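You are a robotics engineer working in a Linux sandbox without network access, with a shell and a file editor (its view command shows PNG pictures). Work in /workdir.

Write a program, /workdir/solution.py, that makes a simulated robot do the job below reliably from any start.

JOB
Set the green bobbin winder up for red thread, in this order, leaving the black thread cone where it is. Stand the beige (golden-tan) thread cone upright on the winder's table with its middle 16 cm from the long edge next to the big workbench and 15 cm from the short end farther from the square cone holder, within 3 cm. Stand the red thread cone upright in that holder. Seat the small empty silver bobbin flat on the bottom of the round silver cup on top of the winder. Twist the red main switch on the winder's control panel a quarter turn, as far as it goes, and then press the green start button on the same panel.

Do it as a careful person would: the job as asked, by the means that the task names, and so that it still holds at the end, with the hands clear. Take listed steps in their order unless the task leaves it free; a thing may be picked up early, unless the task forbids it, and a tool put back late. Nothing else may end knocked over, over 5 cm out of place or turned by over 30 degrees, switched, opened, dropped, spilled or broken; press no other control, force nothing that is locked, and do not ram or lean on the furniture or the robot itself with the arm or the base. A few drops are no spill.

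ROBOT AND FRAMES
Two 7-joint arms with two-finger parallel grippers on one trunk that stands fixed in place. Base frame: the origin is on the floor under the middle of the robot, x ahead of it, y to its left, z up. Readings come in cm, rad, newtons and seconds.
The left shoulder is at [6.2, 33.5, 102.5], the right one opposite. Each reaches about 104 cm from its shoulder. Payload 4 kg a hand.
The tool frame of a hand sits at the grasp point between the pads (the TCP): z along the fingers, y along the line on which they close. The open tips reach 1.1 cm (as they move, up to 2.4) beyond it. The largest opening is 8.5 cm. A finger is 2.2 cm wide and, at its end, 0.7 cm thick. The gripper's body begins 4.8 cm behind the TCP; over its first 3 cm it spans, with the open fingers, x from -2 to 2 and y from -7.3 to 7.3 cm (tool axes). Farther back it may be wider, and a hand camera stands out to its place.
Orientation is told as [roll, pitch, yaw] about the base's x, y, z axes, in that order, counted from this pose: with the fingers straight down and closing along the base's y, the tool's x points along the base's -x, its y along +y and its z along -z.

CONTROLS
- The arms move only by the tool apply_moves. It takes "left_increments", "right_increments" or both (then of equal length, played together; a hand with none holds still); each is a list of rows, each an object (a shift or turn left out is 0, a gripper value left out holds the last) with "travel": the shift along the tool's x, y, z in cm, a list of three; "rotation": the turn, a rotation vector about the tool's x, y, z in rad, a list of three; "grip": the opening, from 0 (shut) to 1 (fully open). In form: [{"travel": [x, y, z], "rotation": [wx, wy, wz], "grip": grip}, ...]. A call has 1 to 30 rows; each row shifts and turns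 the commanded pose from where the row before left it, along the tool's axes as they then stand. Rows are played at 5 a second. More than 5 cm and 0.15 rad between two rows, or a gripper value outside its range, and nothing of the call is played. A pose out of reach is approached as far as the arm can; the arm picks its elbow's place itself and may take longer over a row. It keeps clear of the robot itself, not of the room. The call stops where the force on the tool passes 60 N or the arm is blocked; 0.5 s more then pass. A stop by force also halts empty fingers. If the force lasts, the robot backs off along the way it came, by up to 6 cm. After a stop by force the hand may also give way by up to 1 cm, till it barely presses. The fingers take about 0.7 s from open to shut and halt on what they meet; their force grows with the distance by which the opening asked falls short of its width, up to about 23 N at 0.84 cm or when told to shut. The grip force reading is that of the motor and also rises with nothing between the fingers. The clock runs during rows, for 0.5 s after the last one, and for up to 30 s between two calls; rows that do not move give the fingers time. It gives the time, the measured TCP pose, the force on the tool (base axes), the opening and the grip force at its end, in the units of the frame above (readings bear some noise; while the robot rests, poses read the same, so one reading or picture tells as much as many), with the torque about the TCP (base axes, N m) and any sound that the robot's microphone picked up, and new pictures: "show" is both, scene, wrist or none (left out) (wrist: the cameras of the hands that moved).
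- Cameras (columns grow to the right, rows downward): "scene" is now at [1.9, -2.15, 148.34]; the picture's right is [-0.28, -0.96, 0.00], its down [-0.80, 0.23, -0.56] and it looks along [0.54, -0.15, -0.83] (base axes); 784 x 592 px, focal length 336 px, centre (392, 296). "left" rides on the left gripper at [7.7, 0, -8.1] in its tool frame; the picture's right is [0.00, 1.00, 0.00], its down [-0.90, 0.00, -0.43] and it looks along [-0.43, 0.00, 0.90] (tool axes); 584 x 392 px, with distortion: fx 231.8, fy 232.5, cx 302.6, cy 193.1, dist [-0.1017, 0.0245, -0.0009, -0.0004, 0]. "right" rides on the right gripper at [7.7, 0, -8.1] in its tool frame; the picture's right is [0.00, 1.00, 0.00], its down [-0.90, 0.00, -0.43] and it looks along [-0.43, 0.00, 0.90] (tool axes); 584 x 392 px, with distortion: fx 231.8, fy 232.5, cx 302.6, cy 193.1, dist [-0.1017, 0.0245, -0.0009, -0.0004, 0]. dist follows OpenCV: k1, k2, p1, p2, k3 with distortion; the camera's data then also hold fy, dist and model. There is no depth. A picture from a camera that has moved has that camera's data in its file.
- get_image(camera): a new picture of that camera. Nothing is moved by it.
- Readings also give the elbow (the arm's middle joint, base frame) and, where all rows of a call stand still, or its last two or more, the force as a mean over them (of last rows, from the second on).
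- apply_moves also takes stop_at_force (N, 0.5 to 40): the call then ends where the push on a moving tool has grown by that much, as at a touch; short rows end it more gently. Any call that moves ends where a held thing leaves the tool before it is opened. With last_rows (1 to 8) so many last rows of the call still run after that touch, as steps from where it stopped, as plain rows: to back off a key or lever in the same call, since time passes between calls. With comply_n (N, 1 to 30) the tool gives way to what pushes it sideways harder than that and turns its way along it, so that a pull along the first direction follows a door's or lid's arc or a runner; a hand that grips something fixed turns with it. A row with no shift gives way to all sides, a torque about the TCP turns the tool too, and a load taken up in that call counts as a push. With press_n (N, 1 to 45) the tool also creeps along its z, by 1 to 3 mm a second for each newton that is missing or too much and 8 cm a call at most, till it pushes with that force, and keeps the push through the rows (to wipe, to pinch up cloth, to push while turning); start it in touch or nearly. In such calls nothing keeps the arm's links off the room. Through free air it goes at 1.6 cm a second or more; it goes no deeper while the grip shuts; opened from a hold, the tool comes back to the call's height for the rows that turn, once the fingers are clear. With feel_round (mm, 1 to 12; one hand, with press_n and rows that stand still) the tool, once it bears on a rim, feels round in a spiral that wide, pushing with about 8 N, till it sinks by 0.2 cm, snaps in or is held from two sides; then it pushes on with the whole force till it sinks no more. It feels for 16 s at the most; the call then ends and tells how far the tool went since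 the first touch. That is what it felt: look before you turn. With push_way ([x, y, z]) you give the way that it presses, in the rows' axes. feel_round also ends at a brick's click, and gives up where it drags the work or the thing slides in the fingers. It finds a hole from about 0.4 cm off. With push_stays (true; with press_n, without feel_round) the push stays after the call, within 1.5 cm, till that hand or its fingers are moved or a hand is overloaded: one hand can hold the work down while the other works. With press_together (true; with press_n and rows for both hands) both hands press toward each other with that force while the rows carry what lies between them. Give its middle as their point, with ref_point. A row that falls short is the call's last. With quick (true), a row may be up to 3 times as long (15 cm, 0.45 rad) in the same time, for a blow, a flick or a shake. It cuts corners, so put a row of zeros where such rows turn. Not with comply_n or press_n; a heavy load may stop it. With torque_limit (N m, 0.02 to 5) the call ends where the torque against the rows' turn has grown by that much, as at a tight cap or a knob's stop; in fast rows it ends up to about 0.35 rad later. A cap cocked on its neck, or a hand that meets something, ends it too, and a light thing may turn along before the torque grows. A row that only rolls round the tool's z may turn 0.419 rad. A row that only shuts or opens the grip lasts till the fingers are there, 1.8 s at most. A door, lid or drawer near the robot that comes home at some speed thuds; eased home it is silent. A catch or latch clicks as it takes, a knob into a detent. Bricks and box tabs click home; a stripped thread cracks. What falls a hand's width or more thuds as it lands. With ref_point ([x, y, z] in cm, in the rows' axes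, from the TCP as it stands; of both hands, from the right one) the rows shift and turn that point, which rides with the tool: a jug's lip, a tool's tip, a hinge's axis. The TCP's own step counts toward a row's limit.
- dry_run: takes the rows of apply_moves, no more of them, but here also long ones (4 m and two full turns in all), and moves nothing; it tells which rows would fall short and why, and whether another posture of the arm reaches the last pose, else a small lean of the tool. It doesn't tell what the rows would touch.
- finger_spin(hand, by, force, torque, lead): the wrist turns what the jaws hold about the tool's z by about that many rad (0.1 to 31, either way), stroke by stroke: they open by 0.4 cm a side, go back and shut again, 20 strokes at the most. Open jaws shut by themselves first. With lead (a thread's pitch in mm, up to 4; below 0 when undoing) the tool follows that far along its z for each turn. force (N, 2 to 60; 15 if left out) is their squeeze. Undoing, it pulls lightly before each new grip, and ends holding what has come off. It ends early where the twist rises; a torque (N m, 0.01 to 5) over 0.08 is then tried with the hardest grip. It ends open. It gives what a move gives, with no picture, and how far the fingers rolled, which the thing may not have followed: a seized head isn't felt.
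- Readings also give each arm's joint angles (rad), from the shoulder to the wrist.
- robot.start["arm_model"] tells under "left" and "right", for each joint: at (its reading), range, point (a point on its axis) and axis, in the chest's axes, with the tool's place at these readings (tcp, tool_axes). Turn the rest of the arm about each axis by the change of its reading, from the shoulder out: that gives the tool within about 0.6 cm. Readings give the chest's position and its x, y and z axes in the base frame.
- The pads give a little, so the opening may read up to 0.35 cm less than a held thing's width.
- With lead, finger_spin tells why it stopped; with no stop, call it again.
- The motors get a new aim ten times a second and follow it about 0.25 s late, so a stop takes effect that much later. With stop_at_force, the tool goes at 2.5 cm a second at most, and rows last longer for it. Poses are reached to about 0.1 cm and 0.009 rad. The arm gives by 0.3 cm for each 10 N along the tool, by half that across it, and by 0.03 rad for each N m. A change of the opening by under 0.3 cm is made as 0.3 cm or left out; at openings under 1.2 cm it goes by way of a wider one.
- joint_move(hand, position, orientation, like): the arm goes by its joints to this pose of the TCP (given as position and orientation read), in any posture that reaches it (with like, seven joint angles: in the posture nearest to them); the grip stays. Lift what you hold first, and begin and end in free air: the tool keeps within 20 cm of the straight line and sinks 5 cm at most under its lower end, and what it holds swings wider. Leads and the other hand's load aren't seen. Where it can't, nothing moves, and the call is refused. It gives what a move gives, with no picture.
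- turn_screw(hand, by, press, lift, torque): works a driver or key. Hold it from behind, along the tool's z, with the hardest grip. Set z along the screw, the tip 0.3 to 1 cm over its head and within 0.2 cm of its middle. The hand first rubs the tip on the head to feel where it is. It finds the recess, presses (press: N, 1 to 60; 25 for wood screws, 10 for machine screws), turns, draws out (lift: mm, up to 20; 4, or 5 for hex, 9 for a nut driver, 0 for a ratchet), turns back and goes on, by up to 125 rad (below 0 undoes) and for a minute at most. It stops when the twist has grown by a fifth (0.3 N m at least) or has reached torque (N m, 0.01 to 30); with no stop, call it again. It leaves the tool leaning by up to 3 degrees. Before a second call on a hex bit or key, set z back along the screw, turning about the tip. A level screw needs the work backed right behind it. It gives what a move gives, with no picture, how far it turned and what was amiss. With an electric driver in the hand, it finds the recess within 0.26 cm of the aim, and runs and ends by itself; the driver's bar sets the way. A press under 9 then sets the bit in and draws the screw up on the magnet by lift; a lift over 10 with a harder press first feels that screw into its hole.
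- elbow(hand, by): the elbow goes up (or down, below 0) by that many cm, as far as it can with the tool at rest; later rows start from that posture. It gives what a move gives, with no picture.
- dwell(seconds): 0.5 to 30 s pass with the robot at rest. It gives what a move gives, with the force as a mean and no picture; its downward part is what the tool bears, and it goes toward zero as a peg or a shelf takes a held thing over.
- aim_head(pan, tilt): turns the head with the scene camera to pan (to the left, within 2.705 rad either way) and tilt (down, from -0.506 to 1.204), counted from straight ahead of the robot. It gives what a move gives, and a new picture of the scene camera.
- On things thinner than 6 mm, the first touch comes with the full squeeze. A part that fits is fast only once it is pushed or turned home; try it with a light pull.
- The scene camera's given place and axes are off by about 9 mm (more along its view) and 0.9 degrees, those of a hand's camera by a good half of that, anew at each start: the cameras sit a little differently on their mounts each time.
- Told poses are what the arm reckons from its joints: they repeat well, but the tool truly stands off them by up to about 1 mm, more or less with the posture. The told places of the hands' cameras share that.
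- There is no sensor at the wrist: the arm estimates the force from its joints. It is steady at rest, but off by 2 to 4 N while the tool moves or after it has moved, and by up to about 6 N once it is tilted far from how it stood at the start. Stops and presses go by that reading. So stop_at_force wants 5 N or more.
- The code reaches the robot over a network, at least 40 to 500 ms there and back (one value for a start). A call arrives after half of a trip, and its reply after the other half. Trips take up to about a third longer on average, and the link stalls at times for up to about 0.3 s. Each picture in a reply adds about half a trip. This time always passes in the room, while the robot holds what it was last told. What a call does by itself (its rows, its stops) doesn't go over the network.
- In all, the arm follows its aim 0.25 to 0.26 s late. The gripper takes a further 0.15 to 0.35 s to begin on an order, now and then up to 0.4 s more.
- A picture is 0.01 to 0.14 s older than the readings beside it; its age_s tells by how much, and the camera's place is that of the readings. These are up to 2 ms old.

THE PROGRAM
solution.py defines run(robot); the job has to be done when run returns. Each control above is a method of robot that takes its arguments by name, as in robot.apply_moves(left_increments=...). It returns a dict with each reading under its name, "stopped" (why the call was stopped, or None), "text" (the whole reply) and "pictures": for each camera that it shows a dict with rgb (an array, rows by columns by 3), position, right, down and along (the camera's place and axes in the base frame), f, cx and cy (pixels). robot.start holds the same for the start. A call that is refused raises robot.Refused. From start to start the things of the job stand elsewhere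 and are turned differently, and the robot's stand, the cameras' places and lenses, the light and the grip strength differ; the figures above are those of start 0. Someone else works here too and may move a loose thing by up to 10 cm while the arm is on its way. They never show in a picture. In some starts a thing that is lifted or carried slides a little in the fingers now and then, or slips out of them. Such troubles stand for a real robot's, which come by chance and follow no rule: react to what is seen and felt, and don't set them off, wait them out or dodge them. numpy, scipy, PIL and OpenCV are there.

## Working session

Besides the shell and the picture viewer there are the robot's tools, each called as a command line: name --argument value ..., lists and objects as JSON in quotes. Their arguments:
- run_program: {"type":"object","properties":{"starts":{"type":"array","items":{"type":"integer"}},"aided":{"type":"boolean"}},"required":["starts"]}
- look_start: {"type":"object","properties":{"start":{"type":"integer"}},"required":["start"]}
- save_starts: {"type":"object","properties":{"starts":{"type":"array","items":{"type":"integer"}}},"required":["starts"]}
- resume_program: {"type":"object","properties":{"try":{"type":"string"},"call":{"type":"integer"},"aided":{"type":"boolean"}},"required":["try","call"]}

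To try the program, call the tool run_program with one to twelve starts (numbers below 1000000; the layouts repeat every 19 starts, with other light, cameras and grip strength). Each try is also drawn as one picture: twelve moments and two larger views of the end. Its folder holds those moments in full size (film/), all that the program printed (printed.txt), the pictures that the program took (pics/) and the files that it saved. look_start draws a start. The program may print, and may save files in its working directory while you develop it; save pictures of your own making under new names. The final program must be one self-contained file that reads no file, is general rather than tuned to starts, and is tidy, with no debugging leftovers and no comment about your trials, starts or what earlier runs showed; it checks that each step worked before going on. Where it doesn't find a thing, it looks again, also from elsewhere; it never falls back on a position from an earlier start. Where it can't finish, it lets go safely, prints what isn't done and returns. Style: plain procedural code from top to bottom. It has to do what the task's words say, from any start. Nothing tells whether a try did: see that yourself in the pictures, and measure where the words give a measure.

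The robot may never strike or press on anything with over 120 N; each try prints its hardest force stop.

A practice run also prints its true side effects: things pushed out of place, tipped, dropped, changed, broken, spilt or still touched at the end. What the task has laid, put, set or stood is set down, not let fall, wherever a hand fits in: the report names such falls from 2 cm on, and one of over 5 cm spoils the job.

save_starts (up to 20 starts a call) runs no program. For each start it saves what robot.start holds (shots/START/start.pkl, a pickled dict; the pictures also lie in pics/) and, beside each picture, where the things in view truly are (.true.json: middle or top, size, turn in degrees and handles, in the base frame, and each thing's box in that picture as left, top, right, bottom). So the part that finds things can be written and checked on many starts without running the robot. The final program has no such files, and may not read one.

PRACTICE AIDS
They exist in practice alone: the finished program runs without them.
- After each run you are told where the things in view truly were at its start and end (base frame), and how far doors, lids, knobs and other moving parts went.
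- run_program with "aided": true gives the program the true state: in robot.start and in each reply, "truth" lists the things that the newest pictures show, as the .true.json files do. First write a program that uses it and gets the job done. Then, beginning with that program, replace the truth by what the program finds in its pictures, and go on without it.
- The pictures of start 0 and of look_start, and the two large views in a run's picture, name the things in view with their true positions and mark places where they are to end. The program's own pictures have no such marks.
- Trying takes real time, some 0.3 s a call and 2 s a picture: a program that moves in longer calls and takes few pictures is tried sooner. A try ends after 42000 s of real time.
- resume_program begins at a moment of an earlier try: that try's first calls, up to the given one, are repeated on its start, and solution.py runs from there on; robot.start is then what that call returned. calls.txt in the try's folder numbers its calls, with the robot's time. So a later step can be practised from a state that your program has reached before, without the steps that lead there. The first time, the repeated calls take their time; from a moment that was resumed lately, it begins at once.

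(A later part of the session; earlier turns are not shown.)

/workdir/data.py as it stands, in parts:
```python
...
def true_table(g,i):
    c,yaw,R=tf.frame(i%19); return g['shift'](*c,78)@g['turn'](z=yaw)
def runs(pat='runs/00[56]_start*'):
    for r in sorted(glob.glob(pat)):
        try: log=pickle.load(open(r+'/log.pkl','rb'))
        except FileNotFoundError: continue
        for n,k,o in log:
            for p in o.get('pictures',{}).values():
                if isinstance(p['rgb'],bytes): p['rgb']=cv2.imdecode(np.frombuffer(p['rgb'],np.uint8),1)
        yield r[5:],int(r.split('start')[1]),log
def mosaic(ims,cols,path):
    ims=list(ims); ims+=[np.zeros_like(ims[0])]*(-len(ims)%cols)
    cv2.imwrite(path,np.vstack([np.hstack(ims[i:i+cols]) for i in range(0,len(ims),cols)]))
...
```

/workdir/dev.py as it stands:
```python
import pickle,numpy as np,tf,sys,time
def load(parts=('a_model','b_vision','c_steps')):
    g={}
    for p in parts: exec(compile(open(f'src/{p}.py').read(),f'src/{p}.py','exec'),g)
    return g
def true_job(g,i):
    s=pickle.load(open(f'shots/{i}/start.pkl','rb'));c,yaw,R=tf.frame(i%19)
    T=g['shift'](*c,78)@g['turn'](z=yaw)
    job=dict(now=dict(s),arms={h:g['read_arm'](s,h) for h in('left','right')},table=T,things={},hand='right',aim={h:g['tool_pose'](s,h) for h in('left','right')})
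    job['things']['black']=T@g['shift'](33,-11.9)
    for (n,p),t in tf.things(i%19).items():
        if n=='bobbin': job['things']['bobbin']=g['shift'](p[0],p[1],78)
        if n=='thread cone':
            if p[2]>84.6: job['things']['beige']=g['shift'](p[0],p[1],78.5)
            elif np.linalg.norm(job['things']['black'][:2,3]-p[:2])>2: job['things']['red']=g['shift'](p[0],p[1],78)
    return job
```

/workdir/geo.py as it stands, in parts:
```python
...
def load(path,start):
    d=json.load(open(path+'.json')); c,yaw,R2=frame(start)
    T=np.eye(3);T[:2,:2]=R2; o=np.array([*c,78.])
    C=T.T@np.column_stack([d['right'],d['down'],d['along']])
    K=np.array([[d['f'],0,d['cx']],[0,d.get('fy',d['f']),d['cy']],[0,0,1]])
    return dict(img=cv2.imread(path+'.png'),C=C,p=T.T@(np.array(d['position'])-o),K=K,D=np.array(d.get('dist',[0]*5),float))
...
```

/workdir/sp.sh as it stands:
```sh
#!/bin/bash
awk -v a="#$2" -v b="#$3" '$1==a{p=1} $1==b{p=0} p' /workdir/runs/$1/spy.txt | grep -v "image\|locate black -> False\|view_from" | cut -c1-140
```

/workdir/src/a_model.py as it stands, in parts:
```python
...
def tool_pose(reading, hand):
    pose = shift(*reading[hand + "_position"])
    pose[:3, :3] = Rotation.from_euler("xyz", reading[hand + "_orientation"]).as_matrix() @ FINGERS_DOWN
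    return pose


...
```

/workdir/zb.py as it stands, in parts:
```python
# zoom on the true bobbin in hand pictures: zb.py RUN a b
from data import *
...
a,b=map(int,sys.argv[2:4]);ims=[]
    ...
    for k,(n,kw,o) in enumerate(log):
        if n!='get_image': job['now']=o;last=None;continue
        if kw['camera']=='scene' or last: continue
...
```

run_program --starts '[200,201,202,203,204,205,206,207,208,209,210,211]'

```text
start 200: the program ran to its end; ended at 272 s after 151 calls; force stops 0; side effects: none; picture: runs/015_start200/film.png
truly, at the start (base frame, cm): thread cone middle [33.8, 6.4, 84.9], turned 4.0 degrees; winder table top [64.1, 2.3, 78.0], turned -176.0 degrees; thread cone middle [81.4, -12.8, 84.4], turned 150.0 degrees; bobbin winder cone holder top [33.8, 6.4, 78.5], turned 4.0 degrees; bobbin middle [73.2, -5.4, 78.7], turned 118.0 degrees; bobbin winder cup top [69.3, -0.3, 81.6], turned 4.0 degrees; bobbin winder main switch middle [48.0, -7.2, 87.4], turned to -0.0 degrees (shut 0.0, open 90.0); bobbin winder start button middle [57.3, -5.7, 87.5], slid to -0.0 (shut 0.0, open 0.4); bobbin winder drive wheel middle [65.9, 10.5, 86.5], turned to -0.0 degrees (shut 0.0, open 360.0); bobbin winder turning cup middle [69.3, -0.3, 81.5], turned to 0.0 degrees (shut 0.0, open 360.0)
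truly, at the end (base frame, cm): thread cone middle [88.9, 9.9, 84.4], turned -74.0 degrees; winder table top [64.1, 2.3, 78.0], turned -176.0 degrees; thread cone middle [34.0, 6.5, 84.9], turned 135.0 degrees; bobbin winder cone holder top [33.8, 6.4, 78.5], turned 4.0 degrees; bobbin middle [69.4, -0.4, 82.3], turned -70.0 degrees; bobbin winder cup top [69.3, -0.3, 81.6], turned 176.0 degrees; bobbin winder main switch middle [48.0, -7.2, 87.4], turned to 90.0 degrees (shut 0.0, open 90.0); bobbin winder start button middle [57.3, -5.7, 87.5], slid to -0.0 (shut 0.0, open 0.4); lining scraps middle [40.0, 71.0, 92.5], turned 88.0 degrees; bobbin winder turning cup middle [69.3, -0.3, 81.5], turned to 3772.0 degrees (shut 0.0, open 360.0); bagged pair middle [54.2, 67.9, 104.5], turned 73.0 degrees; bobbin winder drive wheel middle [65.9, 10.5, 86.5], turned to 8244.9 degrees (shut 0.0, open 360.0); bagged pair middle [60.1, 57.5, 93.4], turned -17.0 degrees; thread cone middle [97.8, -7.6, 84.4], turned 94.0 degrees
truly, parts that move: bobbin winder main switch turns from 0 (shut) to 90 (open) degrees: -0 at the start, -0 to 90 on the way, 90 at the end; bobbin winder start button slides from 0 (shut) to 4 (open) mm: -0 at the start, -0 to 4 on the way, -0 at the end; bobbin winder drive wheel turns from 0 (shut) to 360 (open) degrees: -0 at the start, -0 to 8244.9 on the way, 8244.9 at the end; bobbin winder turning cup turns from 0 (shut) to 360 (open) degrees: 0 at the start, -0.4 to 3772 on the way, 3772 at the end
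All done
cpu 78

start 201: the program ran to its end; ended at 288 s after 172 calls; force stops 0; side effects: none; picture: runs/015_start201/film.png
truly, at the start (base frame, cm): thread cone middle [38.5, -8.6, 84.9], turned 2.0 degrees; winder table top [68.7, -13.7, 78.0], turned -178.0 degrees; thread cone middle [87.9, -22.1, 84.4], turned -60.0 degrees; bobbin winder cone holder top [38.5, -8.6, 78.5], turned 2.0 degrees; bobbin middle [62.7, -26.1, 78.7], turned 159.0 degrees; bobbin winder cup top [73.8, -16.5, 81.6], turned 2.0 degrees; bobbin winder main switch middle [52.3, -22.7, 87.4], turned to -0.0 degrees (shut 0.0, open 90.0); bobbin winder start button middle [61.7, -21.5, 87.5], slid to -0.0 (shut 0.0, open 0.4); bobbin winder drive wheel middle [70.7, -5.6, 86.5], turned to -0.0 degrees (shut 0.0, open 360.0); bagged pair middle [66.4, 41.6, 93.4], turned -19.0 degrees
truly, at the end (base frame, cm): thread cone middle [94.0, -7.0, 84.4], turned -76.0 degrees; winder table top [68.7, -13.7, 78.0], turned -178.0 degrees; thread cone middle [38.6, -8.6, 84.9], turned 13.0 degrees; bobbin middle [73.9, -16.5, 82.3], turned -132.0 degrees; bobbin winder cup top [73.8, -16.5, 81.6], turned 69.0 degrees; bobbin winder main switch middle [52.3, -22.7, 87.4], turned to 90.0 degrees (shut 0.0, open 90.0); bobbin winder start button middle [61.7, -21.5, 87.5], slid to -0.0 (shut 0.0, open 0.4); bobbin winder turning cup middle [73.8, -16.5, 81.5], turned to 2947.6 degrees (shut 0.0, open 360.0); bobbin winder drive wheel middle [70.7, -5.6, 86.5], turned to 6410.8 degrees (shut 0.0, open 360.0); lining scraps middle [46.7, 55.8, 92.5], turned 87.0 degrees; bagged pair middle [60.8, 52.2, 104.5], turned 71.0 degrees; thread cone middle [102.1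, -24.6, 84.4], turned 92.0 degrees
truly, parts that move: bobbin winder main switch turns from 0 (shut) to 90 (open) degrees: -0 at the start, -0 to 90 on the way, 90 at the end; bobbin winder start button slides from 0 (shut) to 4 (open) mm: -0 at the start, -0 to 3.9 on the way, -0 at the end; bobbin winder drive wheel turns from 0 (shut) to 360 (open) degrees: -0 at the start, -0 to 6410.8 on the way, 6410.8 at the end; bobbin winder turning cup turns from 0 (shut) to 360 (open) degrees: 0 at the start, 0 to 2947.6 on the way, 2947.6 at the end
#31 stopped in row 1 (right hand): the held thing left the tool; the comma 
#32 carry beige -> None
#34 stopped in row 3 (right hand): the force on the tool changed by as muc 
#37 move_thing beige -> False
#70 stopped in row 5 (right hand): the force on the tool changed by as muc 
#71 stopped in row 5 (right hand): the force on the tool changed by as muc 
All done
cpu 94

start 202: the program ran to its end; ended at 287 s after 157 calls; force stops 0; side effects: none; picture: runs/015_start202/film.png
truly, at the start (base frame, cm): thread cone middle [39.4, 2.9, 84.9], turned 6.0 degrees; winder table top [69.8, -0.2, 78.0], turned -174.0 degrees; thread cone middle [89.4, -5.7, 84.4], turned 121.0 degrees; bobbin winder cone holder top [39.4, 2.9, 78.5], turned 6.0 degrees; bobbin middle [64.3, -19.9, 78.7], turned -87.0 degrees; bobbin winder cup top [75.1, -2.7, 81.6], turned 6.0 degrees; bobbin winder main switch middle [54.0, -10.2, 87.4], turned to -0.0 degrees (shut 0.0, open 90.0); bobbin winder start button middle [63.3, -8.4, 87.5], slid to -0.0 (shut 0.0, open 0.4); bobbin winder drive wheel middle [71.3, 8.0, 86.5], turned to -0.0 degrees (shut 0.0, open 360.0); bobbin winder turning cup middle [75.1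, -2.7, 81.5], turned to 0.0 degrees (shut 0.0, open 360.0)
truly, at the end (base frame, cm): thread cone middle [94.5, 7.9, 84.4], turned -56.0 degrees; winder table top [69.8, -0.2, 78.0], turned -174.0 degrees; thread cone middle [39.6, 3.0, 84.9], turned 165.0 degrees; bobbin middle [74.9, -2.5, 82.3], turned 34.0 degrees; bobbin winder cup top [75.1, -2.7, 81.6], turned 145.0 degrees; bobbin winder main switch middle [54.1, -10.2, 87.4], turned to 90.0 degrees (shut 0.0, open 90.0); bobbin winder start button middle [63.3, -8.4, 87.5], slid to -0.0 (shut 0.0, open 0.4); bobbin winder turning cup middle [75.1, -2.7, 81.5], turned to 3739.9 degrees (shut 0.0, open 360.0); bobbin winder drive wheel middle [71.3, 8.0, 86.5], turned to 8161.3 degrees (shut 0.0, open 360.0); lining scraps middle [43.3, 67.6, 92.5], turned 90.0 degrees; thread cone middle [103.8, -8.9, 84.4], turned 96.0 degrees
truly, parts that move: bobbin winder main switch turns from 0 (shut) to 90 (open) degrees: -0 at the start, -0 to 90 on the way, 90 at the end; bobbin winder start button slides from 0 (shut) to 4 (open) mm: -0 at the start, -0 to 3.6 on the way, -0 at the end; bobbin winder drive wheel turns from 0 (shut) to 360 (open) degrees: -0 at the start, -0 to 8161.3 on the way, 8161.3 at the end; bobbin winder turning cup turns from 0 (shut) to 360 (open) degrees: 0 at the start, -0.1 to 3739.9 on the way, 3739.9 at the end
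All done
cpu 89

start 203: the program ran to its end; ended at 270 s after 169 calls; force stops 0; side effects: none; picture: runs/015_start203/film.png
truly, at the start (base frame, cm): thread cone middle [36.2, -25.0, 84.9], turned -2.0 degrees; thread cone middle [82.5, -48.4, 84.4], turned 164.0 degrees; bobbin middle [72.8, -42.3, 78.7], turned -149.0 degrees; bobbin winder cup top [70.9, -34.9, 81.6], turned -2.0 degrees; bobbin winder main switch middle [49.1, -39.8, 87.4], turned to -0.0 degrees (shut 0.0, open 90.0); bobbin winder start button middle [58.5, -39.1, 87.5], slid to -0.0 (shut 0.0, open 0.4); bobbin winder drive wheel middle [68.5, -23.8, 86.5], turned to -0.0 degrees (shut 0.0, open 360.0); bagged pair middle [67.0, 23.5, 93.4], turned -22.0 degrees; bagged pair middle [62.0, 34.4, 104.5], turned 68.0 degrees; bobbin winder turning cup middle [70.9, -34.9, 81.5], turned to 0.0 degrees (shut 0.0, open 360.0)
truly, at the end (base frame, cm): thread cone middle [91.3, -26.7, 84.4], turned -45.0 degrees; thread cone middle [36.3, -25.2, 84.9], turned -157.0 degrees; bobbin middle [71.1, -34.9, 82.3], turned -76.0 degrees; bobbin winder cup top [70.9, -34.9, 81.6], turned 88.0 degrees; bobbin winder main switch middle [49.1, -39.8, 87.4], turned to 90.0 degrees (shut 0.0, open 90.0); bobbin winder start button middle [58.5, -39.1, 87.5], slid to -0.0 (shut 0.0, open 0.4); bobbin winder turning cup middle [70.9, -34.9, 81.5], turned to 2969.3 degrees (shut 0.0, open 360.0); court shoe middle [52.6, 52.6, 94.1], turned 3.0 degrees; bobbin winder drive wheel middle [68.5, -23.8, 86.5], turned to 6458.3 degrees (shut 0.0, open 360.0); lining scraps middle [48.1, 38.8, 92.5], turned 83.0 degrees; bagged pair middle [62.0, 34.4, 104.5], turned 68.0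 degrees; thread cone middle [98.7, -44.6, 84.4], turned 88.0 degrees
truly, parts that move: bobbin winder main switch turns from 0 (shut) to 90 (open) degrees: -0 at the start, -0 to 90 on the way, 90 at the end; bobbin winder start button slides from 0 (shut) to 4 (open) mm: -0 at the start, -0 to 3.7 on the way, -0 at the end; bobbin winder drive wheel turns from 0 (shut) to 360 (open) degrees: -0 at the start, -0 to 6458.3 on the way, 6458.3 at the end; bobbin winder turning cup turns from 0 (shut) to 360 (open) degrees: 0 at the start, 0 to 2969.3 on the way, 2969.3 at the end
#45 stopped in row 13 (right hand): the held thing left the tool; the comm 
#45 carry beige -> None
#49 move_thing beige -> False
#53 move_thing beige -> False
All done
cpu 81

start 204: the program ran to its end; ended at 280 s after 164 calls; force stops 0; side effects: none; picture: runs/015_start204/film.png
truly, at the start (base frame, cm): thread cone middle [33.8, -26.8, 84.9], turned 5.0 degrees; thread cone middle [83.0, -46.5, 84.4], turned -83.0 degrees; bobbin middle [77.8, -23.8, 78.7], turned 25.0 degrees; bobbin winder cup top [69.4, -32.8, 81.6], turned 5.0 degrees; bobbin winder main switch middle [48.2, -40.1, 87.4], turned to -0.0 degrees (shut 0.0, open 90.0); bobbin winder start button middle [57.5, -38.4, 87.5], slid to -0.0 (shut 0.0, open 0.4); bagged pair middle [59.0, 24.8, 93.4], turned -16.0 degrees; bobbin winder drive wheel middle [65.7, -22.1, 86.5], turned to -0.0 degrees (shut 0.0, open 360.0); bagged pair middle [52.9, 35.1, 104.5], turned 74.0 degrees
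truly, at the end (base frame, cm): thread cone middle [89.8, -22.2, 84.4], turned -56.0 degrees; thread cone middle [33.8, -26.7, 84.9], turned -38.0 degrees; bobbin middle [69.3, -32.7, 82.3], turned 10.0 degrees; bobbin winder cup top [69.4, -32.8, 81.6], turned 7.0 degrees; bobbin winder main switch middle [48.2, -40.1, 87.4], turned to 90.0 degrees (shut 0.0, open 90.0); bobbin winder start button middle [57.5, -38.4, 87.5], slid to -0.0 (shut 0.0, open 0.4); bobbin winder turning cup middle [69.4, -32.8, 81.5], turned to 3242.5 degrees (shut 0.0, open 360.0); bobbin winder drive wheel middle [65.7, -22.1, 86.5], turned to 7045.2 degrees (shut 0.0, open 360.0); thread cone middle [98.0, -39.4, 84.4], turned 95.0 degrees
truly, parts that move: bobbin winder main switch turns from 0 (shut) to 90 (open) degrees: -0 at the start, -0 to 90 on the way, 90 at the end; bobbin winder start button slides from 0 (shut) to 4 (open) mm: -0 at the start, -0 to 3.4 on the way, -0 at the end; bobbin winder drive wheel turns from 0 (shut) to 360 (open) degrees: -0 at the start, -0 to 7045.2 on the way, 7045.2 at the end; bobbin winder turning cup turns from 0 (shut) to 360 (open) degrees: 0 at the start, 0 to 3242.5 on the way, 3242.5 at the end
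#33 stopped in row 9 (right hand): the held thing left the tool; the comma 
#34 carry beige -> None
#37 move_thing beige -> False
All done
cpu 67

start 205: the program ran to its end; ended at 300 s after 157 calls; force stops 0; side effects: none; picture: runs/015_start205/film.png
truly, at the start (base frame, cm): thread cone middle [39.6, -7.7, 84.9], turned 1.0 degrees; winder table top [69.8, -13.0, 78.0], turned -179.0 degrees; thread cone middle [80.1, -30.2, 84.4], turned 70.0 degrees; bobbin middle [67.5, -27.9, 78.7], turned 134.0 degrees; bobbin winder cup top [74.9, -15.8, 81.6], turned 1.0 degrees; bobbin winder main switch middle [53.3, -21.9, 87.4], turned to -0.0 degrees (shut 0.0, open 90.0); bobbin winder start button middle [62.7, -20.7, 87.5], slid to -0.0 (shut 0.0, open 0.4); bobbin winder drive wheel middle [71.8, -4.9, 86.5], turned to -0.0 degrees (shut 0.0, open 360.0); bobbin winder turning cup middle [74.9, -15.8, 81.5], turned to 0.0 degrees (shut 0.0, open 360.0)
truly, at the end (base frame, cm): thread cone middle [94.7, -6.7, 84.4], turned -44.0 degrees; winder table top [69.8, -13.0, 78.0], turned -179.0 degrees; thread cone middle [39.6, -7.7, 84.9], turned 25.0 degrees; bobbin middle [74.9, -15.8, 82.3], turned 44.0 degrees; bobbin winder cup top [74.9, -15.8, 81.6], turned -118.0 degrees; bobbin winder main switch middle [53.3, -21.9, 87.4], turned to 90.0 degrees (shut 0.0, open 90.0); bobbin winder start button middle [62.7, -20.7, 87.5], slid to -0.0 (shut 0.0, open 0.4); bobbin winder turning cup middle [74.9, -15.8, 81.5], turned to 3841.0 degrees (shut 0.0, open 360.0); bobbin winder drive wheel middle [71.8, -4.9, 86.5], turned to 8459.3 degrees (shut 0.0, open 360.0); lining scraps middle [48.2, 56.6, 92.5], turned 86.0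 degrees; bagged pair middle [62.4, 52.9, 104.5], turned 71.0 degrees; thread cone middle [103.1, -24.1, 84.4], turned 91.0 degrees
truly, parts that move: bobbin winder main switch turns from 0 (shut) to 90 (open) degrees: -0 at the start, -0 to 90 on the way, 90 at the end; bobbin winder start button slides from 0 (shut) to 4 (open) mm: -0 at the start, -0 to 4 on the way, -0 at the end; bobbin winder drive wheel turns from 0 (shut) to 360 (open) degrees: -0 at the start, -0 to 8459.3 on the way, 8459.3 at the end; bobbin winder turning cup turns from 0 (shut) to 360 (open) degrees: 0 at the start, 0 to 3841 on the way, 3841 at the end
All done
cpu 66

start 206: the program ran to its end; ended at 276 s after 155 calls; force stops 0; side effects: none; picture: runs/015_start206/film.png
truly, at the start (base frame, cm): thread cone middle [32.7, -1.9, 84.9], turned -3.0 degrees; winder table top [62.3, -9.6, 78.0], turned 177.0 degrees; thread cone middle [83.6, -21.9, 84.4], turned 158.0 degrees; bobbin winder cone holder top [32.7, -1.9, 78.5], turned -3.0 degrees; bobbin middle [56.1, -28.6, 78.7], turned 138.0 degrees; bobbin winder cup top [67.1, -12.9, 81.6], turned -3.0 degrees; bobbin winder main switch middle [45.1, -17.1, 87.4], turned to -0.0 degrees (shut 0.0, open 90.0); bobbin winder start button middle [54.6, -16.8, 87.5], slid to -0.0 (shut 0.0, open 0.4); bobbin winder drive wheel middle [65.0, -1.8, 86.5], turned to -0.0 degrees (shut 0.0, open 360.0); bobbin winder turning cup middle [67.1, -12.9, 81.5], turned to 0.0 degrees (shut 0.0, open 360.0)
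truly, at the end (base frame, cm): thread cone middle [87.6, -5.2, 84.4], turned -59.0 degrees; winder table top [62.3, -9.6, 78.0], turned 177.0 degrees; thread cone middle [32.9, -2.0, 84.9], turned 127.0 degrees; bobbin middle [67.0, -12.9, 82.3], turned -23.0 degrees; bobbin winder cup top [67.1, -12.9, 81.6], turned -165.0 degrees; bobbin winder main switch middle [45.1, -17.1, 87.4], turned to 90.0 degrees (shut 0.0, open 90.0); bobbin winder start button middle [54.6, -16.8, 87.5], slid to -0.0 (shut 0.0, open 0.4); bobbin winder turning cup middle [67.1, -12.9, 81.5], turned to 3438.6 degrees (shut 0.0, open 360.0); court shoe middle [51.6, 75.1, 94.1], turned 1.0 degrees; bobbin winder drive wheel middle [65.0, -1.8, 86.5], turned to 7476.0 degrees (shut 0.0, open 360.0); lining scraps middle [46.7, 61.5, 92.5], turned 81.0 degrees; bagged pair middle [60.4, 56.6, 104.5], turned 66.0 degrees; thread cone middle [94.5, -23.6, 84.4], turned 87.0 degrees
truly, parts that move: bobbin winder main switch turns from 0 (shut) to 90 (open) degrees: -0 at the start, -0 to 90 on the way, 90 at the end; bobbin winder start button slides from 0 (shut) to 4 (open) mm: -0 at the start, -0 to 4 on the way, -0 at the end; bobbin winder drive wheel turns from 0 (shut) to 360 (open) degrees: -0 at the start, -0 to 7476 on the way, 7476 at the end; bobbin winder turning cup turns from 0 (shut) to 360 (open) degrees: 0 at the start, 0 to 3438.6 on the way, 3438.6 at the end
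All done
cpu 86

start 207: the program ran to its end; ended at 670 s after 272 calls; force stops 0; side effects: empty bobbin on the floor; picture: runs/015_start207/film.png
truly, at the start (base frame, cm): thread cone middle [41.0, -15.8, 84.9], turned 7.0 degrees; thread cone middle [95.0, -19.0, 84.4], turned 132.0 degrees; bobbin middle [67.4, -31.8, 78.7], turned 4.0 degrees; bobbin winder cup top [76.8, -20.5, 81.6], turned 7.0 degrees; bobbin winder main switch middle [55.9, -28.5, 87.4], turned to -0.0 degrees (shut 0.0, open 90.0); bobbin winder start button middle [65.1, -26.5, 87.5], slid to -0.0 (shut 0.0, open 0.4); bobbin winder drive wheel middle [72.7, -9.9, 86.5], turned to -0.0 degrees (shut 0.0, open 360.0); bagged pair middle [64.3, 36.7, 93.4], turned -14.0 degrees; bobbin winder turning cup middle [76.8, -20.5, 81.5], turned to 0.0 degrees (shut 0.0, open 360.0); bagged pair middle [57.8, 46.8, 104.5], turned 76.0 degrees
truly, at the end (base frame, cm): thread cone middle [96.1, -8.0, 84.4], turned 55.0 degrees; thread cone middle [41.0, -15.7, 84.9], turned -167.0 degrees; bobbin winder cone holder top [41.0, -15.8, 78.5], turned 7.0 degrees; bobbin middle [27.5, -75.2, 0.7], turned -172.0 degrees; bobbin winder cup top [76.8, -20.5, 81.6], turned 7.0 degrees; bobbin winder main switch middle [55.9, -28.5, 87.4], turned to -0.0 degrees (shut 0.0, open 90.0); bobbin winder start button middle [65.1, -26.5, 87.5], slid to -0.0 (shut 0.0, open 0.4); court shoe middle [45.8, 63.4, 94.1], turned 12.0 degrees; bobbin winder drive wheel middle [72.7, -9.9, 86.5], turned to -0.0 degrees (shut 0.0, open 360.0); bobbin winder turning cup middle [76.8, -20.5, 81.5], turned to 0.0 degrees (shut 0.0, open 360.0); lining scraps middle [43.4, 49.1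, 92.5], turned 92.0 degrees
truly, parts that move: bobbin winder main switch turns from 0 (shut) to 90 (open) degrees: -0 at the start, -0 to -0 on the way, -0 at the end; bobbin winder start button slides from 0 (shut) to 4 (open) mm: -0 at the start, -0 to -0 on the way, -0 at the end; bobbin winder drive wheel turns from 0 (shut) to 360 (open) degrees: -0 at the start, -0 to -0 on the way, -0 at the end; bobbin winder turning cup turns from 0 (shut) to 360 (open) degrees: 0 at the start, 0 to 0 on the way, 0 at the end
lse fit 0.04 seen 1.0
#140 move_thing bobbin -> False
#140 make_way bobbin -> True
#153 locate bobbin -> False
#156 locate bobbin -> False
#162 locate bobbin -> False
#168 move_thing bobbin -> None
#168 move_thing bobbin -> None
#168 move_thing bobbin -> None
#168 move_thing bobbin -> None
#168 move_thing bobbin -> None
#168 move_thing bobbin -> None
#168 move_thing bobbin -> None
#168 move_thing bobbin -> None
#168 move_thing bobbin -> None
#168 move_thing bobbin -> None
#168 move_thing bobbin -> None
#168 move_thing bobbin -> None
#168 move_thing bobbin -> None
#168 make_way bobbin -> False
#178 locate bobbin -> False
#181 locate bobbin -> False
#187 locate bobbin -> False
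#193 move_thing bobbin -> None
#193 move_thing bobbin -> None
#193 move_thing bobbin -> None
#193 move_thing bobbin -> None
#193 move_thing bobbin -> None
#193 move_thing bobbin -> None
#193 move_thing bobbin -> None
#193 move_thing bobbin -> None
#193 move_thing bobbin -> None
#193 move_thing bobbin -> None
#193 move_thing bobbin -> None
#193 move_thing bobbin -> None
#193 move_thing bobbin -> None
#193 make_way bobbin -> False
#195 view_from  -> False
#195 view_from  -> False
#202 view_from  -> False
#211 change_hands  -> None
#211 view_from  -> False
#211 view_from  -> False
#213 view_from  -> False
#222 move_thing bobbin -> None
#222 move_thing bobbin -> None
#222 move_thing bobbin -> None
#222 move_thing bobbin -> None
#222 move_thing bobbin -> None
#222 move_thing bobbin -> None
#222 make_way bobbin -> False
#222 view_from  -> False
#222 view_from  -> False
#224 view_from  -> False
#233 move_thing bobbin -> None
#233 move_thing bobbin -> None
#233 move_thing bobbin -> None
#233 move_thing bobbin -> None
#233 move_thing bobbin -> None
#233 move_thing bobbin -> None
#233 make_way bobbin -> False
#241 change_hands  -> None
#252 locate bobbin -> False
#255 locate bobbin -> False
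#261 locate bobbin -> False
#267 move_thing bobbin -> None
#271 move_thing bobbin -> False
#271 make_way bobbin -> True
#271 move_thing bobbin -> None
#271 move_thing bobbin -> None
#271 move_thing bobbin -> None
#271 move_thing bobbin -> None
#271 move_thing bobbin -> None
#271 move_thing bobbin -> None
#271 move_thing bobbin -> None
#271 move_thing bobbin -> None
#271 move_thing bobbin -> None
#271 move_thing bobbin -> None
#271 move_thing bobbin -> None
#271 move_thing bobbin -> None
#271 make_way bobbin -> False
Not done: seat the bobbin in the cup; turn the main switch on; press the start button
cpu 304

start 208: the program ran to its end; ended at 273 s after 157 calls; force stops 0; side effects: none; picture: runs/015_start208/film.png
truly, at the start (base frame, cm): thread cone middle [31.9, 3.6, 84.9], turned 2.0 degrees; winder table top [62.1, -1.2, 78.0], turned -178.0 degrees; thread cone middle [84.0, -7.7, 84.4], turned -167.0 degrees; bobbin winder cone holder top [31.9, 3.6, 78.5], turned 2.0 degrees; bobbin middle [47.8, -14.3, 78.7], turned -26.0 degrees; bobbin winder cup top [67.2, -4.0, 81.6], turned 2.0 degrees; bobbin winder main switch middle [45.8, -10.3, 87.4], turned to -0.0 degrees (shut 0.0, open 90.0); bobbin winder start button middle [55.1, -9.0, 87.5], slid to -0.0 (shut 0.0, open 0.4); bobbin winder drive wheel middle [64.1, 6.9, 86.5], turned to -0.0 degrees (shut 0.0, open 360.0); bobbin winder turning cup middle [67.2, -4.0, 81.5], turned to 0.0 degrees (shut 0.0, open 360.0)
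truly, at the end (base frame, cm): thread cone middle [87.0, 5.7, 84.4], turned 32.0 degrees; winder table top [62.1, -1.2, 78.0], turned -178.0 degrees; thread cone middle [32.0, 3.6, 84.9], turned -167.0 degrees; bobbin middle [67.1, -4.0, 82.3], turned 58.0 degrees; bobbin winder cup top [67.2, -4.0, 81.6], turned 86.0 degrees; bobbin winder main switch middle [45.8, -10.3, 87.4], turned to 90.0 degrees (shut 0.0, open 90.0); bobbin winder start button middle [55.1, -9.0, 87.5], slid to -0.0 (shut 0.0, open 0.4); lining scraps middle [39.5, 68.1, 92.5], turned 87.0 degrees; bobbin winder turning cup middle [67.2, -4.0, 81.5], turned to 3683.6 degrees (shut 0.0, open 360.0); bagged pair middle [53.7, 64.6, 104.5], turned 72.0 degrees; bobbin winder drive wheel middle [64.1, 6.9, 86.5], turned to 8025.5 degrees (shut 0.0, open 360.0); bagged pair middle [59.4, 54.1, 93.4], turned -18.0 degrees; thread cone middle [95.6, -11.8, 84.4], turned 92.0 degrees
truly, parts that move: bobbin winder main switch turns from 0 (shut) to 90 (open) degrees: -0 at the start, -0 to 90 on the way, 90 at the end; bobbin winder start button slides from 0 (shut) to 4 (open) mm: -0 at the start, -0 to 4 on the way, -0 at the end; bobbin winder drive wheel turns from 0 (shut) to 360 (open) degrees: -0 at the start, -0 to 8025.5 on the way, 8025.5 at the end; bobbin winder turning cup turns from 0 (shut) to 360 (open) degrees: 0 at the start, -0.4 to 3683.6 on the way, 3683.6 at the end
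All done
cpu 77

start 209: the program ran to its end; ended at 279 s after 150 calls; force stops 0; side effects: none; picture: runs/015_start209/film.png
truly, at the start (base frame, cm): thread cone middle [36.0, 1.3, 84.9], turned 6.0 degrees; winder table top [66.5, -1.3, 78.0], turned -174.0 degrees; thread cone middle [86.5, -9.1, 84.4], turned 67.0 degrees; bobbin middle [52.7, -20.3, 78.7], turned 79.0 degrees; bobbin winder cup top [71.8, -3.7, 81.6], turned 6.0 degrees; bobbin winder main switch middle [50.8, -11.6, 87.4], turned to -0.0 degrees (shut 0.0, open 90.0); bobbin winder start button middle [60.1, -9.6, 87.5], slid to -0.0 (shut 0.0, open 0.4); bobbin winder drive wheel middle [67.8, 6.9, 86.5], turned to -0.0 degrees (shut 0.0, open 360.0)
truly, at the end (base frame, cm): thread cone middle [90.8, 7.3, 84.4], turned -39.0 degrees; winder table top [66.5, -1.3, 78.0], turned -174.0 degrees; thread cone middle [36.0, 1.3, 84.9], turned 112.0 degrees; bobbin middle [71.8, -3.6, 82.3], turned -51.0 degrees; bobbin winder cup top [71.8, -3.7, 81.6], turned -139.0 degrees; bobbin winder main switch middle [50.9, -11.6, 87.4], turned to 90.0 degrees (shut 0.0, open 90.0); bobbin winder start button middle [60.1, -9.6, 87.5], slid to -0.0 (shut 0.0, open 0.4); bobbin winder turning cup middle [71.8, -3.7, 81.5], turned to 3814.9 degrees (shut 0.0, open 360.0); bobbin winder drive wheel middle [67.8, 6.9, 86.5], turned to 8349.8 degrees (shut 0.0, open 360.0); lining scraps middle [38.9, 66.1, 92.5], turned 91.0 degrees; bagged pair middle [53.3, 63.7, 104.5], turned 76.0 degrees; thread cone middle [100.6, -9.5, 84.4], turned 96.0 degrees
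truly, parts that move: bobbin winder main switch turns from 0 (shut) to 90 (open) degrees: -0 at the start, -0 to 90 on the way, 90 at the end; bobbin winder start button slides from 0 (shut) to 4 (open) mm: -0 at the start, -0 to 4 on the way, -0 at the end; bobbin winder drive wheel turns from 0 (shut) to 360 (open) degrees: -0 at the start, -0 to 8349.8 on the way, 8349.8 at the end; bobbin winder turning cup turns from 0 (shut) to 360 (open) degrees: 0 at the start, 0 to 3814.9 on the way, 3814.9 at the end
All done
cpu 80

start 210: the program ran to its end; ended at 284 s after 148 calls; force stops 0; side effects: none; picture: runs/015_start210/film.png
truly, at the start (base frame, cm): thread cone middle [32.6, -29.8, 84.9], turned 1.0 degrees; thread cone middle [83.0, -43.1, 84.4], turned -56.0 degrees; bobbin winder cone holder top [32.6, -29.8, 78.5], turned 1.0 degrees; bobbin middle [77.8, -27.6, 78.7], turned -53.0 degrees; bobbin winder cup top [67.7, -38.1, 81.6], turned 1.0 degrees; bobbin winder main switch middle [46.1, -44.0, 87.4], turned to -0.0 degrees (shut 0.0, open 90.0); bobbin winder start button middle [55.5, -42.9, 87.5], slid to -0.0 (shut 0.0, open 0.4); bagged pair middle [61.0, 20.0, 93.4], turned -19.0 degrees; bagged pair middle [55.6, 30.7, 104.5], turned 71.0 degrees; bobbin winder drive wheel middle [64.8, -27.2, 86.5], turned to -0.0 degrees (shut 0.0, open 360.0); bobbin winder turning cup middle [67.7, -38.1, 81.5], turned to 0.0 degrees (shut 0.0, open 360.0)
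truly, at the end (base frame, cm): thread cone middle [89.5, -29.4, 84.4], turned -59.0 degrees; thread cone middle [32.6, -29.9, 84.9], turned -11.0 degrees; bobbin winder cone holder top [32.6, -29.8, 78.5], turned 1.0 degrees; bobbin middle [67.7, -38.2, 82.3], turned -165.0 degrees; bobbin winder cup top [67.7, -38.1, 81.6], turned -111.0 degrees; bobbin winder main switch middle [46.2, -44.0, 87.4], turned to 90.0 degrees (shut 0.0, open 90.0); bobbin winder start button middle [55.5, -42.9, 87.5], slid to -0.0 (shut 0.0, open 0.4); bobbin winder turning cup middle [67.7, -38.1, 81.5], turned to 3847.4 degrees (shut 0.0, open 360.0); bobbin winder drive wheel middle [64.8, -27.2, 86.5], turned to 8559.6 degrees (shut 0.0, open 360.0); court shoe middle [45.3, 48.4, 94.1], turned 6.0 degrees; thread cone middle [95.9, -46.6, 84.4], turned 91.0 degrees; lining scraps middle [41.5, 34.5, 92.5], turned 86.0 degrees
truly, parts that move: bobbin winder main switch turns from 0 (shut) to 90 (open) degrees: -0 at the start, -0 to 90 on the way, 90 at the end; bobbin winder start button slides from 0 (shut) to 4 (open) mm: -0 at the start, -0 to 4 on the way, -0 at the end; bobbin winder drive wheel turns from 0 (shut) to 360 (open) degrees: -0 at the start, -0 to 8559.6 on the way, 8559.6 at the end; bobbin winder turning cup turns from 0 (shut) to 360 (open) degrees: 0 at the start, -0.9 to 3847.4 on the way, 3847.4 at the end
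All done
cpu 57

start 211: the program ran to its end; ended at 272 s after 155 calls; force stops 0; side effects: none; picture: runs/015_start211/film.png
truly, at the start (base frame, cm): thread cone middle [34.1, -6.7, 84.9], turned -1.0 degrees; winder table top [64.1, -13.0, 78.0], turned 179.0 degrees; thread cone middle [81.3, -31.8, 84.4], turned -18.0 degrees; bobbin winder cone holder top [34.1, -6.7, 78.5], turned -1.0 degrees; bobbin middle [76.2, -22.6, 78.7], turned -33.0 degrees; bobbin winder cup top [69.0, -16.0, 81.6], turned -1.0 degrees; bobbin winder main switch middle [47.3, -21.3, 87.4], turned to -0.0 degrees (shut 0.0, open 90.0); bobbin winder start button middle [56.7, -20.5, 87.5], slid to -0.0 (shut 0.0, open 0.4); bobbin winder drive wheel middle [66.4, -5.0, 86.5], turned to -0.0 degrees (shut 0.0, open 360.0)
truly, at the end (base frame, cm): thread cone middle [89.2, -7.3, 84.4], turned -46.0 degrees; winder table top [64.1, -13.0, 78.0], turned 179.0 degrees; thread cone middle [34.0, -7.0, 84.9], turned -19.0 degrees; bobbin middle [68.9, -16.2, 82.3], turned 73.0 degrees; bobbin winder cup top [69.0, -16.0, 81.6], turned 81.0 degrees; bobbin winder main switch middle [47.3, -21.3, 87.4], turned to 90.0 degrees (shut 0.0, open 90.0); bobbin winder start button middle [56.7, -20.5, 87.5], slid to -0.0 (shut 0.0, open 0.4); bobbin winder turning cup middle [69.0, -16.0, 81.5], turned to 3681.1 degrees (shut 0.0, open 360.0); court shoe middle [49.2, 71.2, 94.1], turned 4.0 degrees; bobbin winder drive wheel middle [66.4, -5.0, 86.5], turned to 8018.8 degrees (shut 0.0, open 360.0); lining scraps middle [45.0, 57.3, 92.5], turned 84.0 degrees; bagged pair middle [58.9, 53.1, 104.5], turned 69.0 degrees; thread cone middle [96.9, -25.3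, 84.4], turned 89.0 degrees
truly, parts that move: bobbin winder main switch turns from 0 (shut) to 90 (open) degrees: -0 at the start, -0 to 90 on the way, 90 at the end; bobbin winder start button slides from 0 (shut) to 4 (open) mm: -0 at the start, -0 to 4 on the way, -0 at the end; bobbin winder drive wheel turns from 0 (shut) to 360 (open) degrees: -0 at the start, -0 to 8018.8 on the way, 8018.8 at the end; bobbin winder turning cup turns from 0 (shut) to 360 (open) degrees: 0 at the start, -0.1 to 3681.1 on the way, 3681.1 at the end
All done
cpu 68
```

```bash
cd /workdir; ./sp.sh 015_start207 92 116; echo ....; ./sp.sh 015_start201 29 38;  ./sp.sh 015_start201 66 74; grep -c "left the tool" runs/0{09,13,14,15}*/spy.txt | grep -v ":0" | wc -l; grep -H "left the tool" runs/*/spy.txt | awk '{print $1,$3,$11}' | tr '\n' ';' | sed 's/runs\///g; s/\/spy.txt//g'
```

```text
   confirm bobbin -> True fit 0.77 seen 1.0 at [ -5.7 -12.9   0.7] up1
#93 apply r1 t155.2 [66.03, -33.41, 91.58] F[0.2, -0.2, 0.8] w3.69 g0.1  
#94 apply r4 t156.6 [66.89, -32.38, 83.77] F[0.2, -0.5, -0.6] w3.69 g0.0  
   confirm bobbin -> True fit 0.69 seen 1.0 at [ -5.7 -13.    0.7] up1
#96 apply r8 t159.8 [67.2, -32.03, 80.81] F[-0.3, -0.9, 1.2] w3.69 g0.1  
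#97 apply r2 t161.2 [67.2, -32.04, 80.8] F[-0.3, -1.0, 1.3] w2.56 g30.0  
#98 apply r3 t163.1 [67.24, -32.06, 83.76] F[0.2, -0.9, -0.2] w2.56 g29.9  
#99 apply r2 t164.3 [67.18, -32.08, 86.74] F[0.2, 0.2, -1.0] w2.56 g30.1  
#102 apply r5 t168.2 [75.82, -30.96, 86.82] F[-1.0, -0.4, 0.7] w2.56 g29.7  
#105 apply r6 t171.1 [76.29, -24.49, 86.72] F[1.0, -2.1, 0.0] w0.0 g24.0 stopped in row 4 (right hand): the held thing left the tool; the co
   carry bobbin -> None
#106 apply r2 t172.6 [76.29, -24.49, 86.72] F[0.7, -2.2, 0.1] w3.69 g0.2  
#107 apply r6 t174.3 [75.14, -25.99, 97.54] F[0.5, -0.3, -0.3] w3.69 g0.1  
   confirm bobbin -> False fit 0.23 seen 1.0
   move_thing bobbin -> False
#110 joint r t179.2 [65.34, -40.68, 93.68] F[-0.4, -1.0, -1.0] w3.69 g0.2  
#111 joint r t181.6 [53.97, -43.46, 99.38] F[-0.5, -0.5, -2.3] w3.69 g0.0  
#113 joint r t185.3 [63.49, -42.95, 100.12] F[-0.5, -1.2, -0.8] w3.69 g0.1  
#115 joint r t188.8 [69.85, -29.0, 110.87] F[0.0, -0.6, -0.3] w3.69 g0.1  
....
#29 apply r3 t64.1 [38.6, -8.74, 89.51] F[1.0, -1.0, -3.7] w5.76 g36.8  
#30 apply r2 t65.5 [38.59, -8.76, 93.03] F[2.4, -1.2, -0.6] w5.52 g1.1  
#31 apply r2 t65.9 [38.6, -8.75, 93.04] F[2.3, -1.0, -0.7] w4.44 g1.3 stopped in row 1 (right hand): the held thing left the tool; the comma
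#32 apply r2 t66.8 [38.59, -8.75, 93.05] F[1.7, -1.6, 0.5] w1.96 g37.2  
   carry beige -> None
#33 apply r30 t68.0 [38.65, -8.75, 93.05] F[2.1, -1.6, 1.5] w1.96 g37.0 stopped in row 3 (right hand): the force on the tool changed by as m
#34 apply r30 t69.1 [38.66, -8.77, 93.04] F[2.1, -1.3, 1.5] w1.96 g36.7 stopped in row 3 (right hand): the force on the tool changed by as m
#35 apply r2 t71.0 [38.57, -8.73, 93.04] F[2.1, -1.0, 0.6] w8.52 g0.0  
#36 apply r7 t73.0 [39.77, -12.88, 104.32] F[1.5, -0.8, -0.4] w8.52 g0.0  
   confirm beige -> True fit 0.72 seen 1.0 at [-29.9   5.8   8.4] up1
   move_thing beige -> False
#66 apply r8 t114.6 [93.69, -7.25, 90.07] F[-0.4, -0.8, -1.8] w5.4 g36.1  
#69 apply r20 t119.8 [93.68, -7.25, 87.92] F[-0.4, -1.3, 0.4] w5.4 g36.0 stopped in row 13 (right hand): the force on the tool changed by as
#70 apply r12 t121.3 [93.68, -7.25, 87.93] F[0.1, -1.2, 1.1] w5.4 g36.1 stopped in row 5 (right hand): the force on the tool changed by as m
#71 apply r12 t122.9 [93.67, -7.24, 87.92] F[0.6, -1.7, 2.1] w5.4 g35.9 stopped in row 5 (right hand): the force on the tool changed by as m
   carry beige -> ..
#72 apply r2 t124.4 [93.66, -7.24, 87.89] F[0.6, -1.6, 1.4] w8.52 g0.1  
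#73 apply r7 t126.4 [90.06, -9.49, 99.12] F[0.6, -1.1, -0.5] w8.52 g0.0  
12
006_start18:#45 r22 T[0.02,;006_start3:#43 r5 T[0.08,;006_start3:#56 r5 T[0.2,;006_start7:#37 r7 T[-0.2,;007_start9:#28 r2 w4.73;007_start9:#45 r9 w1.29;008_start0:#32 r9 w4.0;008_start0:#131 r11 w0.0;008_start18:#68 r4 w0.0;008_start9:#32 r9 w4.2;009_start22:#105 r5 w0.0;009_start23:#60 r5 w2.16;009_start23:#80 r14 w0.0;009_start24:#78 r9 w4.65;010_start54:#34 r30 w0.0;011_start72:#90 r27 w0.0;012_start101:#89 r20 w0.0;012_start98:#116 r28 w0.0;013_start33:#38 r9 w4.32;013_start33:#88 r3 w4.68;013_start35:#63 r19 w3.63;013_start37:#46 r6 w0.0;013_start37:#80 r3 w2.15;014_start43:#142 r9 w3.7;014_start71:#45 r13 w0.48;014_start71:#101 r14 w0.0;015_start201:#31 r2 w4.44;015_start203:#45 r14 w0.0;015_start204:#33 r9 w4.12;015_start207:#105 r6 w0.0;015_start207:#136 r24 w0.0;
```

```bash
cd /workdir && ./sp.sh 015_start207 116 142 | uniq -c | cut -c5-; cat zb.py; OMP_NUM_THREADS=1 python3 - <<'E'
from data import *
g=load(['a_model']);globals().update(g)
(r,i,log),=runs('runs/015_start207');Ti=np.linalg.inv(true_table(g,i));ims=[]
for k,(n,kw,o) in enumerate(log):
    if n!='get_image': now=o
    if 122<=k<=140:
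        P=Ti@tool_pose(now,'right')
        if n!='get_image': print(k,P[:3,3].round(1),'z',P[:3,2].round(2),'y',P[:3,1].round(2))
    if n=='get_image' and kw['camera']=='right' and (k==108 or 120<=k<=139):
        ims.append(cv2.putText(cv2.resize(o['pictures']['right']['rgb'][110:350,140:460,::-1],None,fx=1.35,fy=1.35),str(k),(5,25),0,.8,(255,0,255),2))
mosaic(ims,3,'v/a.png')
E
```

```text
  1 #117 joint r t192.2 [82.74, -20.83, 101.1] F[0.3, -2.2, 0.2] w3.69 g0.1  
  1    locate bobbin -> True at [  4.2 -12.5   1.3] up0
  6    move_thing bobbin -> None
  1 #120 joint r t208.9 [94.96, -17.96, 111.32] F[-1.8, -1.0, -0.8] w3.69 g0.1  
  1 #121 joint r t211.4 [100.04, -29.18, 113.7] F[-0.1, 0.9, 0.3] w3.69 g0.1  
  1 #122 joint r t214.0 [93.08, -36.95, 101.8] F[-0.2, -0.3, -1.7] w3.69 g0.0  
  1 #123 joint r t216.4 [73.87, -30.43, 91.7] F[0.1, -1.6, -0.4] w3.69 g0.0  
  1    confirm bobbin -> True fit 0.66 seen 1.0 at [  4.1 -12.6   1.3] up0
  1 #127 apply r1 t220.2 [73.73, -30.61, 91.7] F[1.3, -1.0, -0.6] w3.69 g0.2  
  1 #128 apply r4 t221.5 [75.78, -30.38, 83.95] F[0.9, 0.6, 0.3] w3.69 g0.2  
  1    confirm bobbin -> True fit 0.74 seen 1.0 at [  4.3 -12.4   1.3] up0
  1 #130 apply r8 t224.9 [76.66, -30.1, 81.01] F[1.7, -0.4, 0.9] w3.69 g0.1  
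  1 #131 apply r2 t226.5 [76.73, -30.08, 81.11] F[1.5, -0.8, 0.7] w1.4 g29.9  
  1 #132 apply r3 t227.8 [76.74, -30.12, 84.16] F[0.0, 0.1, -0.4] w1.4 g29.8  
  1 #133 apply r1 t228.9 [76.75, -30.12, 84.71] F[0.2, 0.1, -0.2] w1.4 g30.1  
  1 #136 apply r24 t233.1 [77.92, -30.07, 84.37] F[0.2, 1.1, -0.1] w0.0 g24.2 stopped in row 10 (right hand): the held thing left the tool; the 
  1    carry bobbin -> None
  1 #137 apply r2 t234.6 [77.9, -30.02, 84.35] F[0.1, 1.1, 0.0] w3.69 g0.0  {'heard': 'thud, thud'}
  1 #138 apply r6 t236.5 [75.98, -29.75, 95.22] F[0.8, -0.3, 0.7] w3.69 g0.0  
  1    confirm bobbin -> False fit 0.04 seen 1.0
  1    move_thing bobbin -> False
  1    make_way bobbin -> True
  1 #141 apply r2 t239.9 [75.44, -29.63, 98.1] F[1.2, -0.8, -0.6] w3.69 g0.0  
# zoom on the true bobbin in hand pictures: zb.py RUN a b
from data import *
g=load(['a_model','b_vision']);globals().update(g)
a,b=map(int,sys.argv[2:4]);ims=[]
for r,i,log in runs('runs/'+sys.argv[1]):
    job=new_job(g,log[0][2]);job['table']=true_table(g,i);last=None
    for k,(n,kw,o) in enumerate(log):
        if n!='get_image': job['now']=o;last=None;continue
        if kw['camera']=='scene' or last: continue
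        if a<=k<=b or kw['camera'] not in job['whites']:
            job['robot'].reply=o;v=take_view(job,kw['camera'])
        t=[t for t in o['truth'] if t['name']=='bobbin']
        if a<=k<=b and t:
            last=1;p=project(job,v,np.array(t[0]['centre']));im=cv2.resize(cv2.getRectSubPix(bgr(v),(56,56),tuple(map(float,p))),(280,280),interpolation=cv2.INTER_CUBIC)
            ims.append(cv2.putText(im,f"{k} d{np.linalg.norm(v['told'][:3,3]-t[0]['centre']):.0f}",(5,20),0,.6,(255,0,255),2));tt=t[0]
mosaic(ims[:15],5,'v/a.png');print(tt)
122 [ 19.2 -21.1  23.8] z [ 0.77 -0.24 -0.59] y [-0.25  0.73 -0.63]
123 [  0.9 -12.4  13.7] z [ 0.26 -0.   -0.97] y [0. 1. 0.]
127 [  0.7 -12.6  13.7] z [ 0.26 -0.   -0.97] y [0.02 1.   0.  ]
128 [  2.8 -12.6   6. ] z [ 0.26 -0.   -0.97] y [0.02 1.   0.  ]
130 [  3.7 -12.4   3. ] z [ 0.26 -0.   -0.97] y [0. 1. 0.]
131 [  3.8 -12.4   3.1] z [ 0.26  0.   -0.97] y [-0.01  1.    0.  ]
132 [  3.8 -12.4   6.2] z [ 0.26  0.   -0.97] y [-0.01  1.    0.  ]
133 [  3.8 -12.4   6.7] z [ 0.26  0.   -0.97] y [-0.01  1.   -0.  ]
136 [  5.  -12.5   6.4] z [ 0.17 -0.05 -0.98] y [-0.8   0.58 -0.16]
137 [  4.9 -12.5   6.3] z [ 0.17 -0.05 -0.98] y [-0.8   0.58 -0.16]
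138 [  3.1 -12.   17.2] z [ 0.17 -0.05 -0.98] y [-0.8   0.58 -0.17]
```

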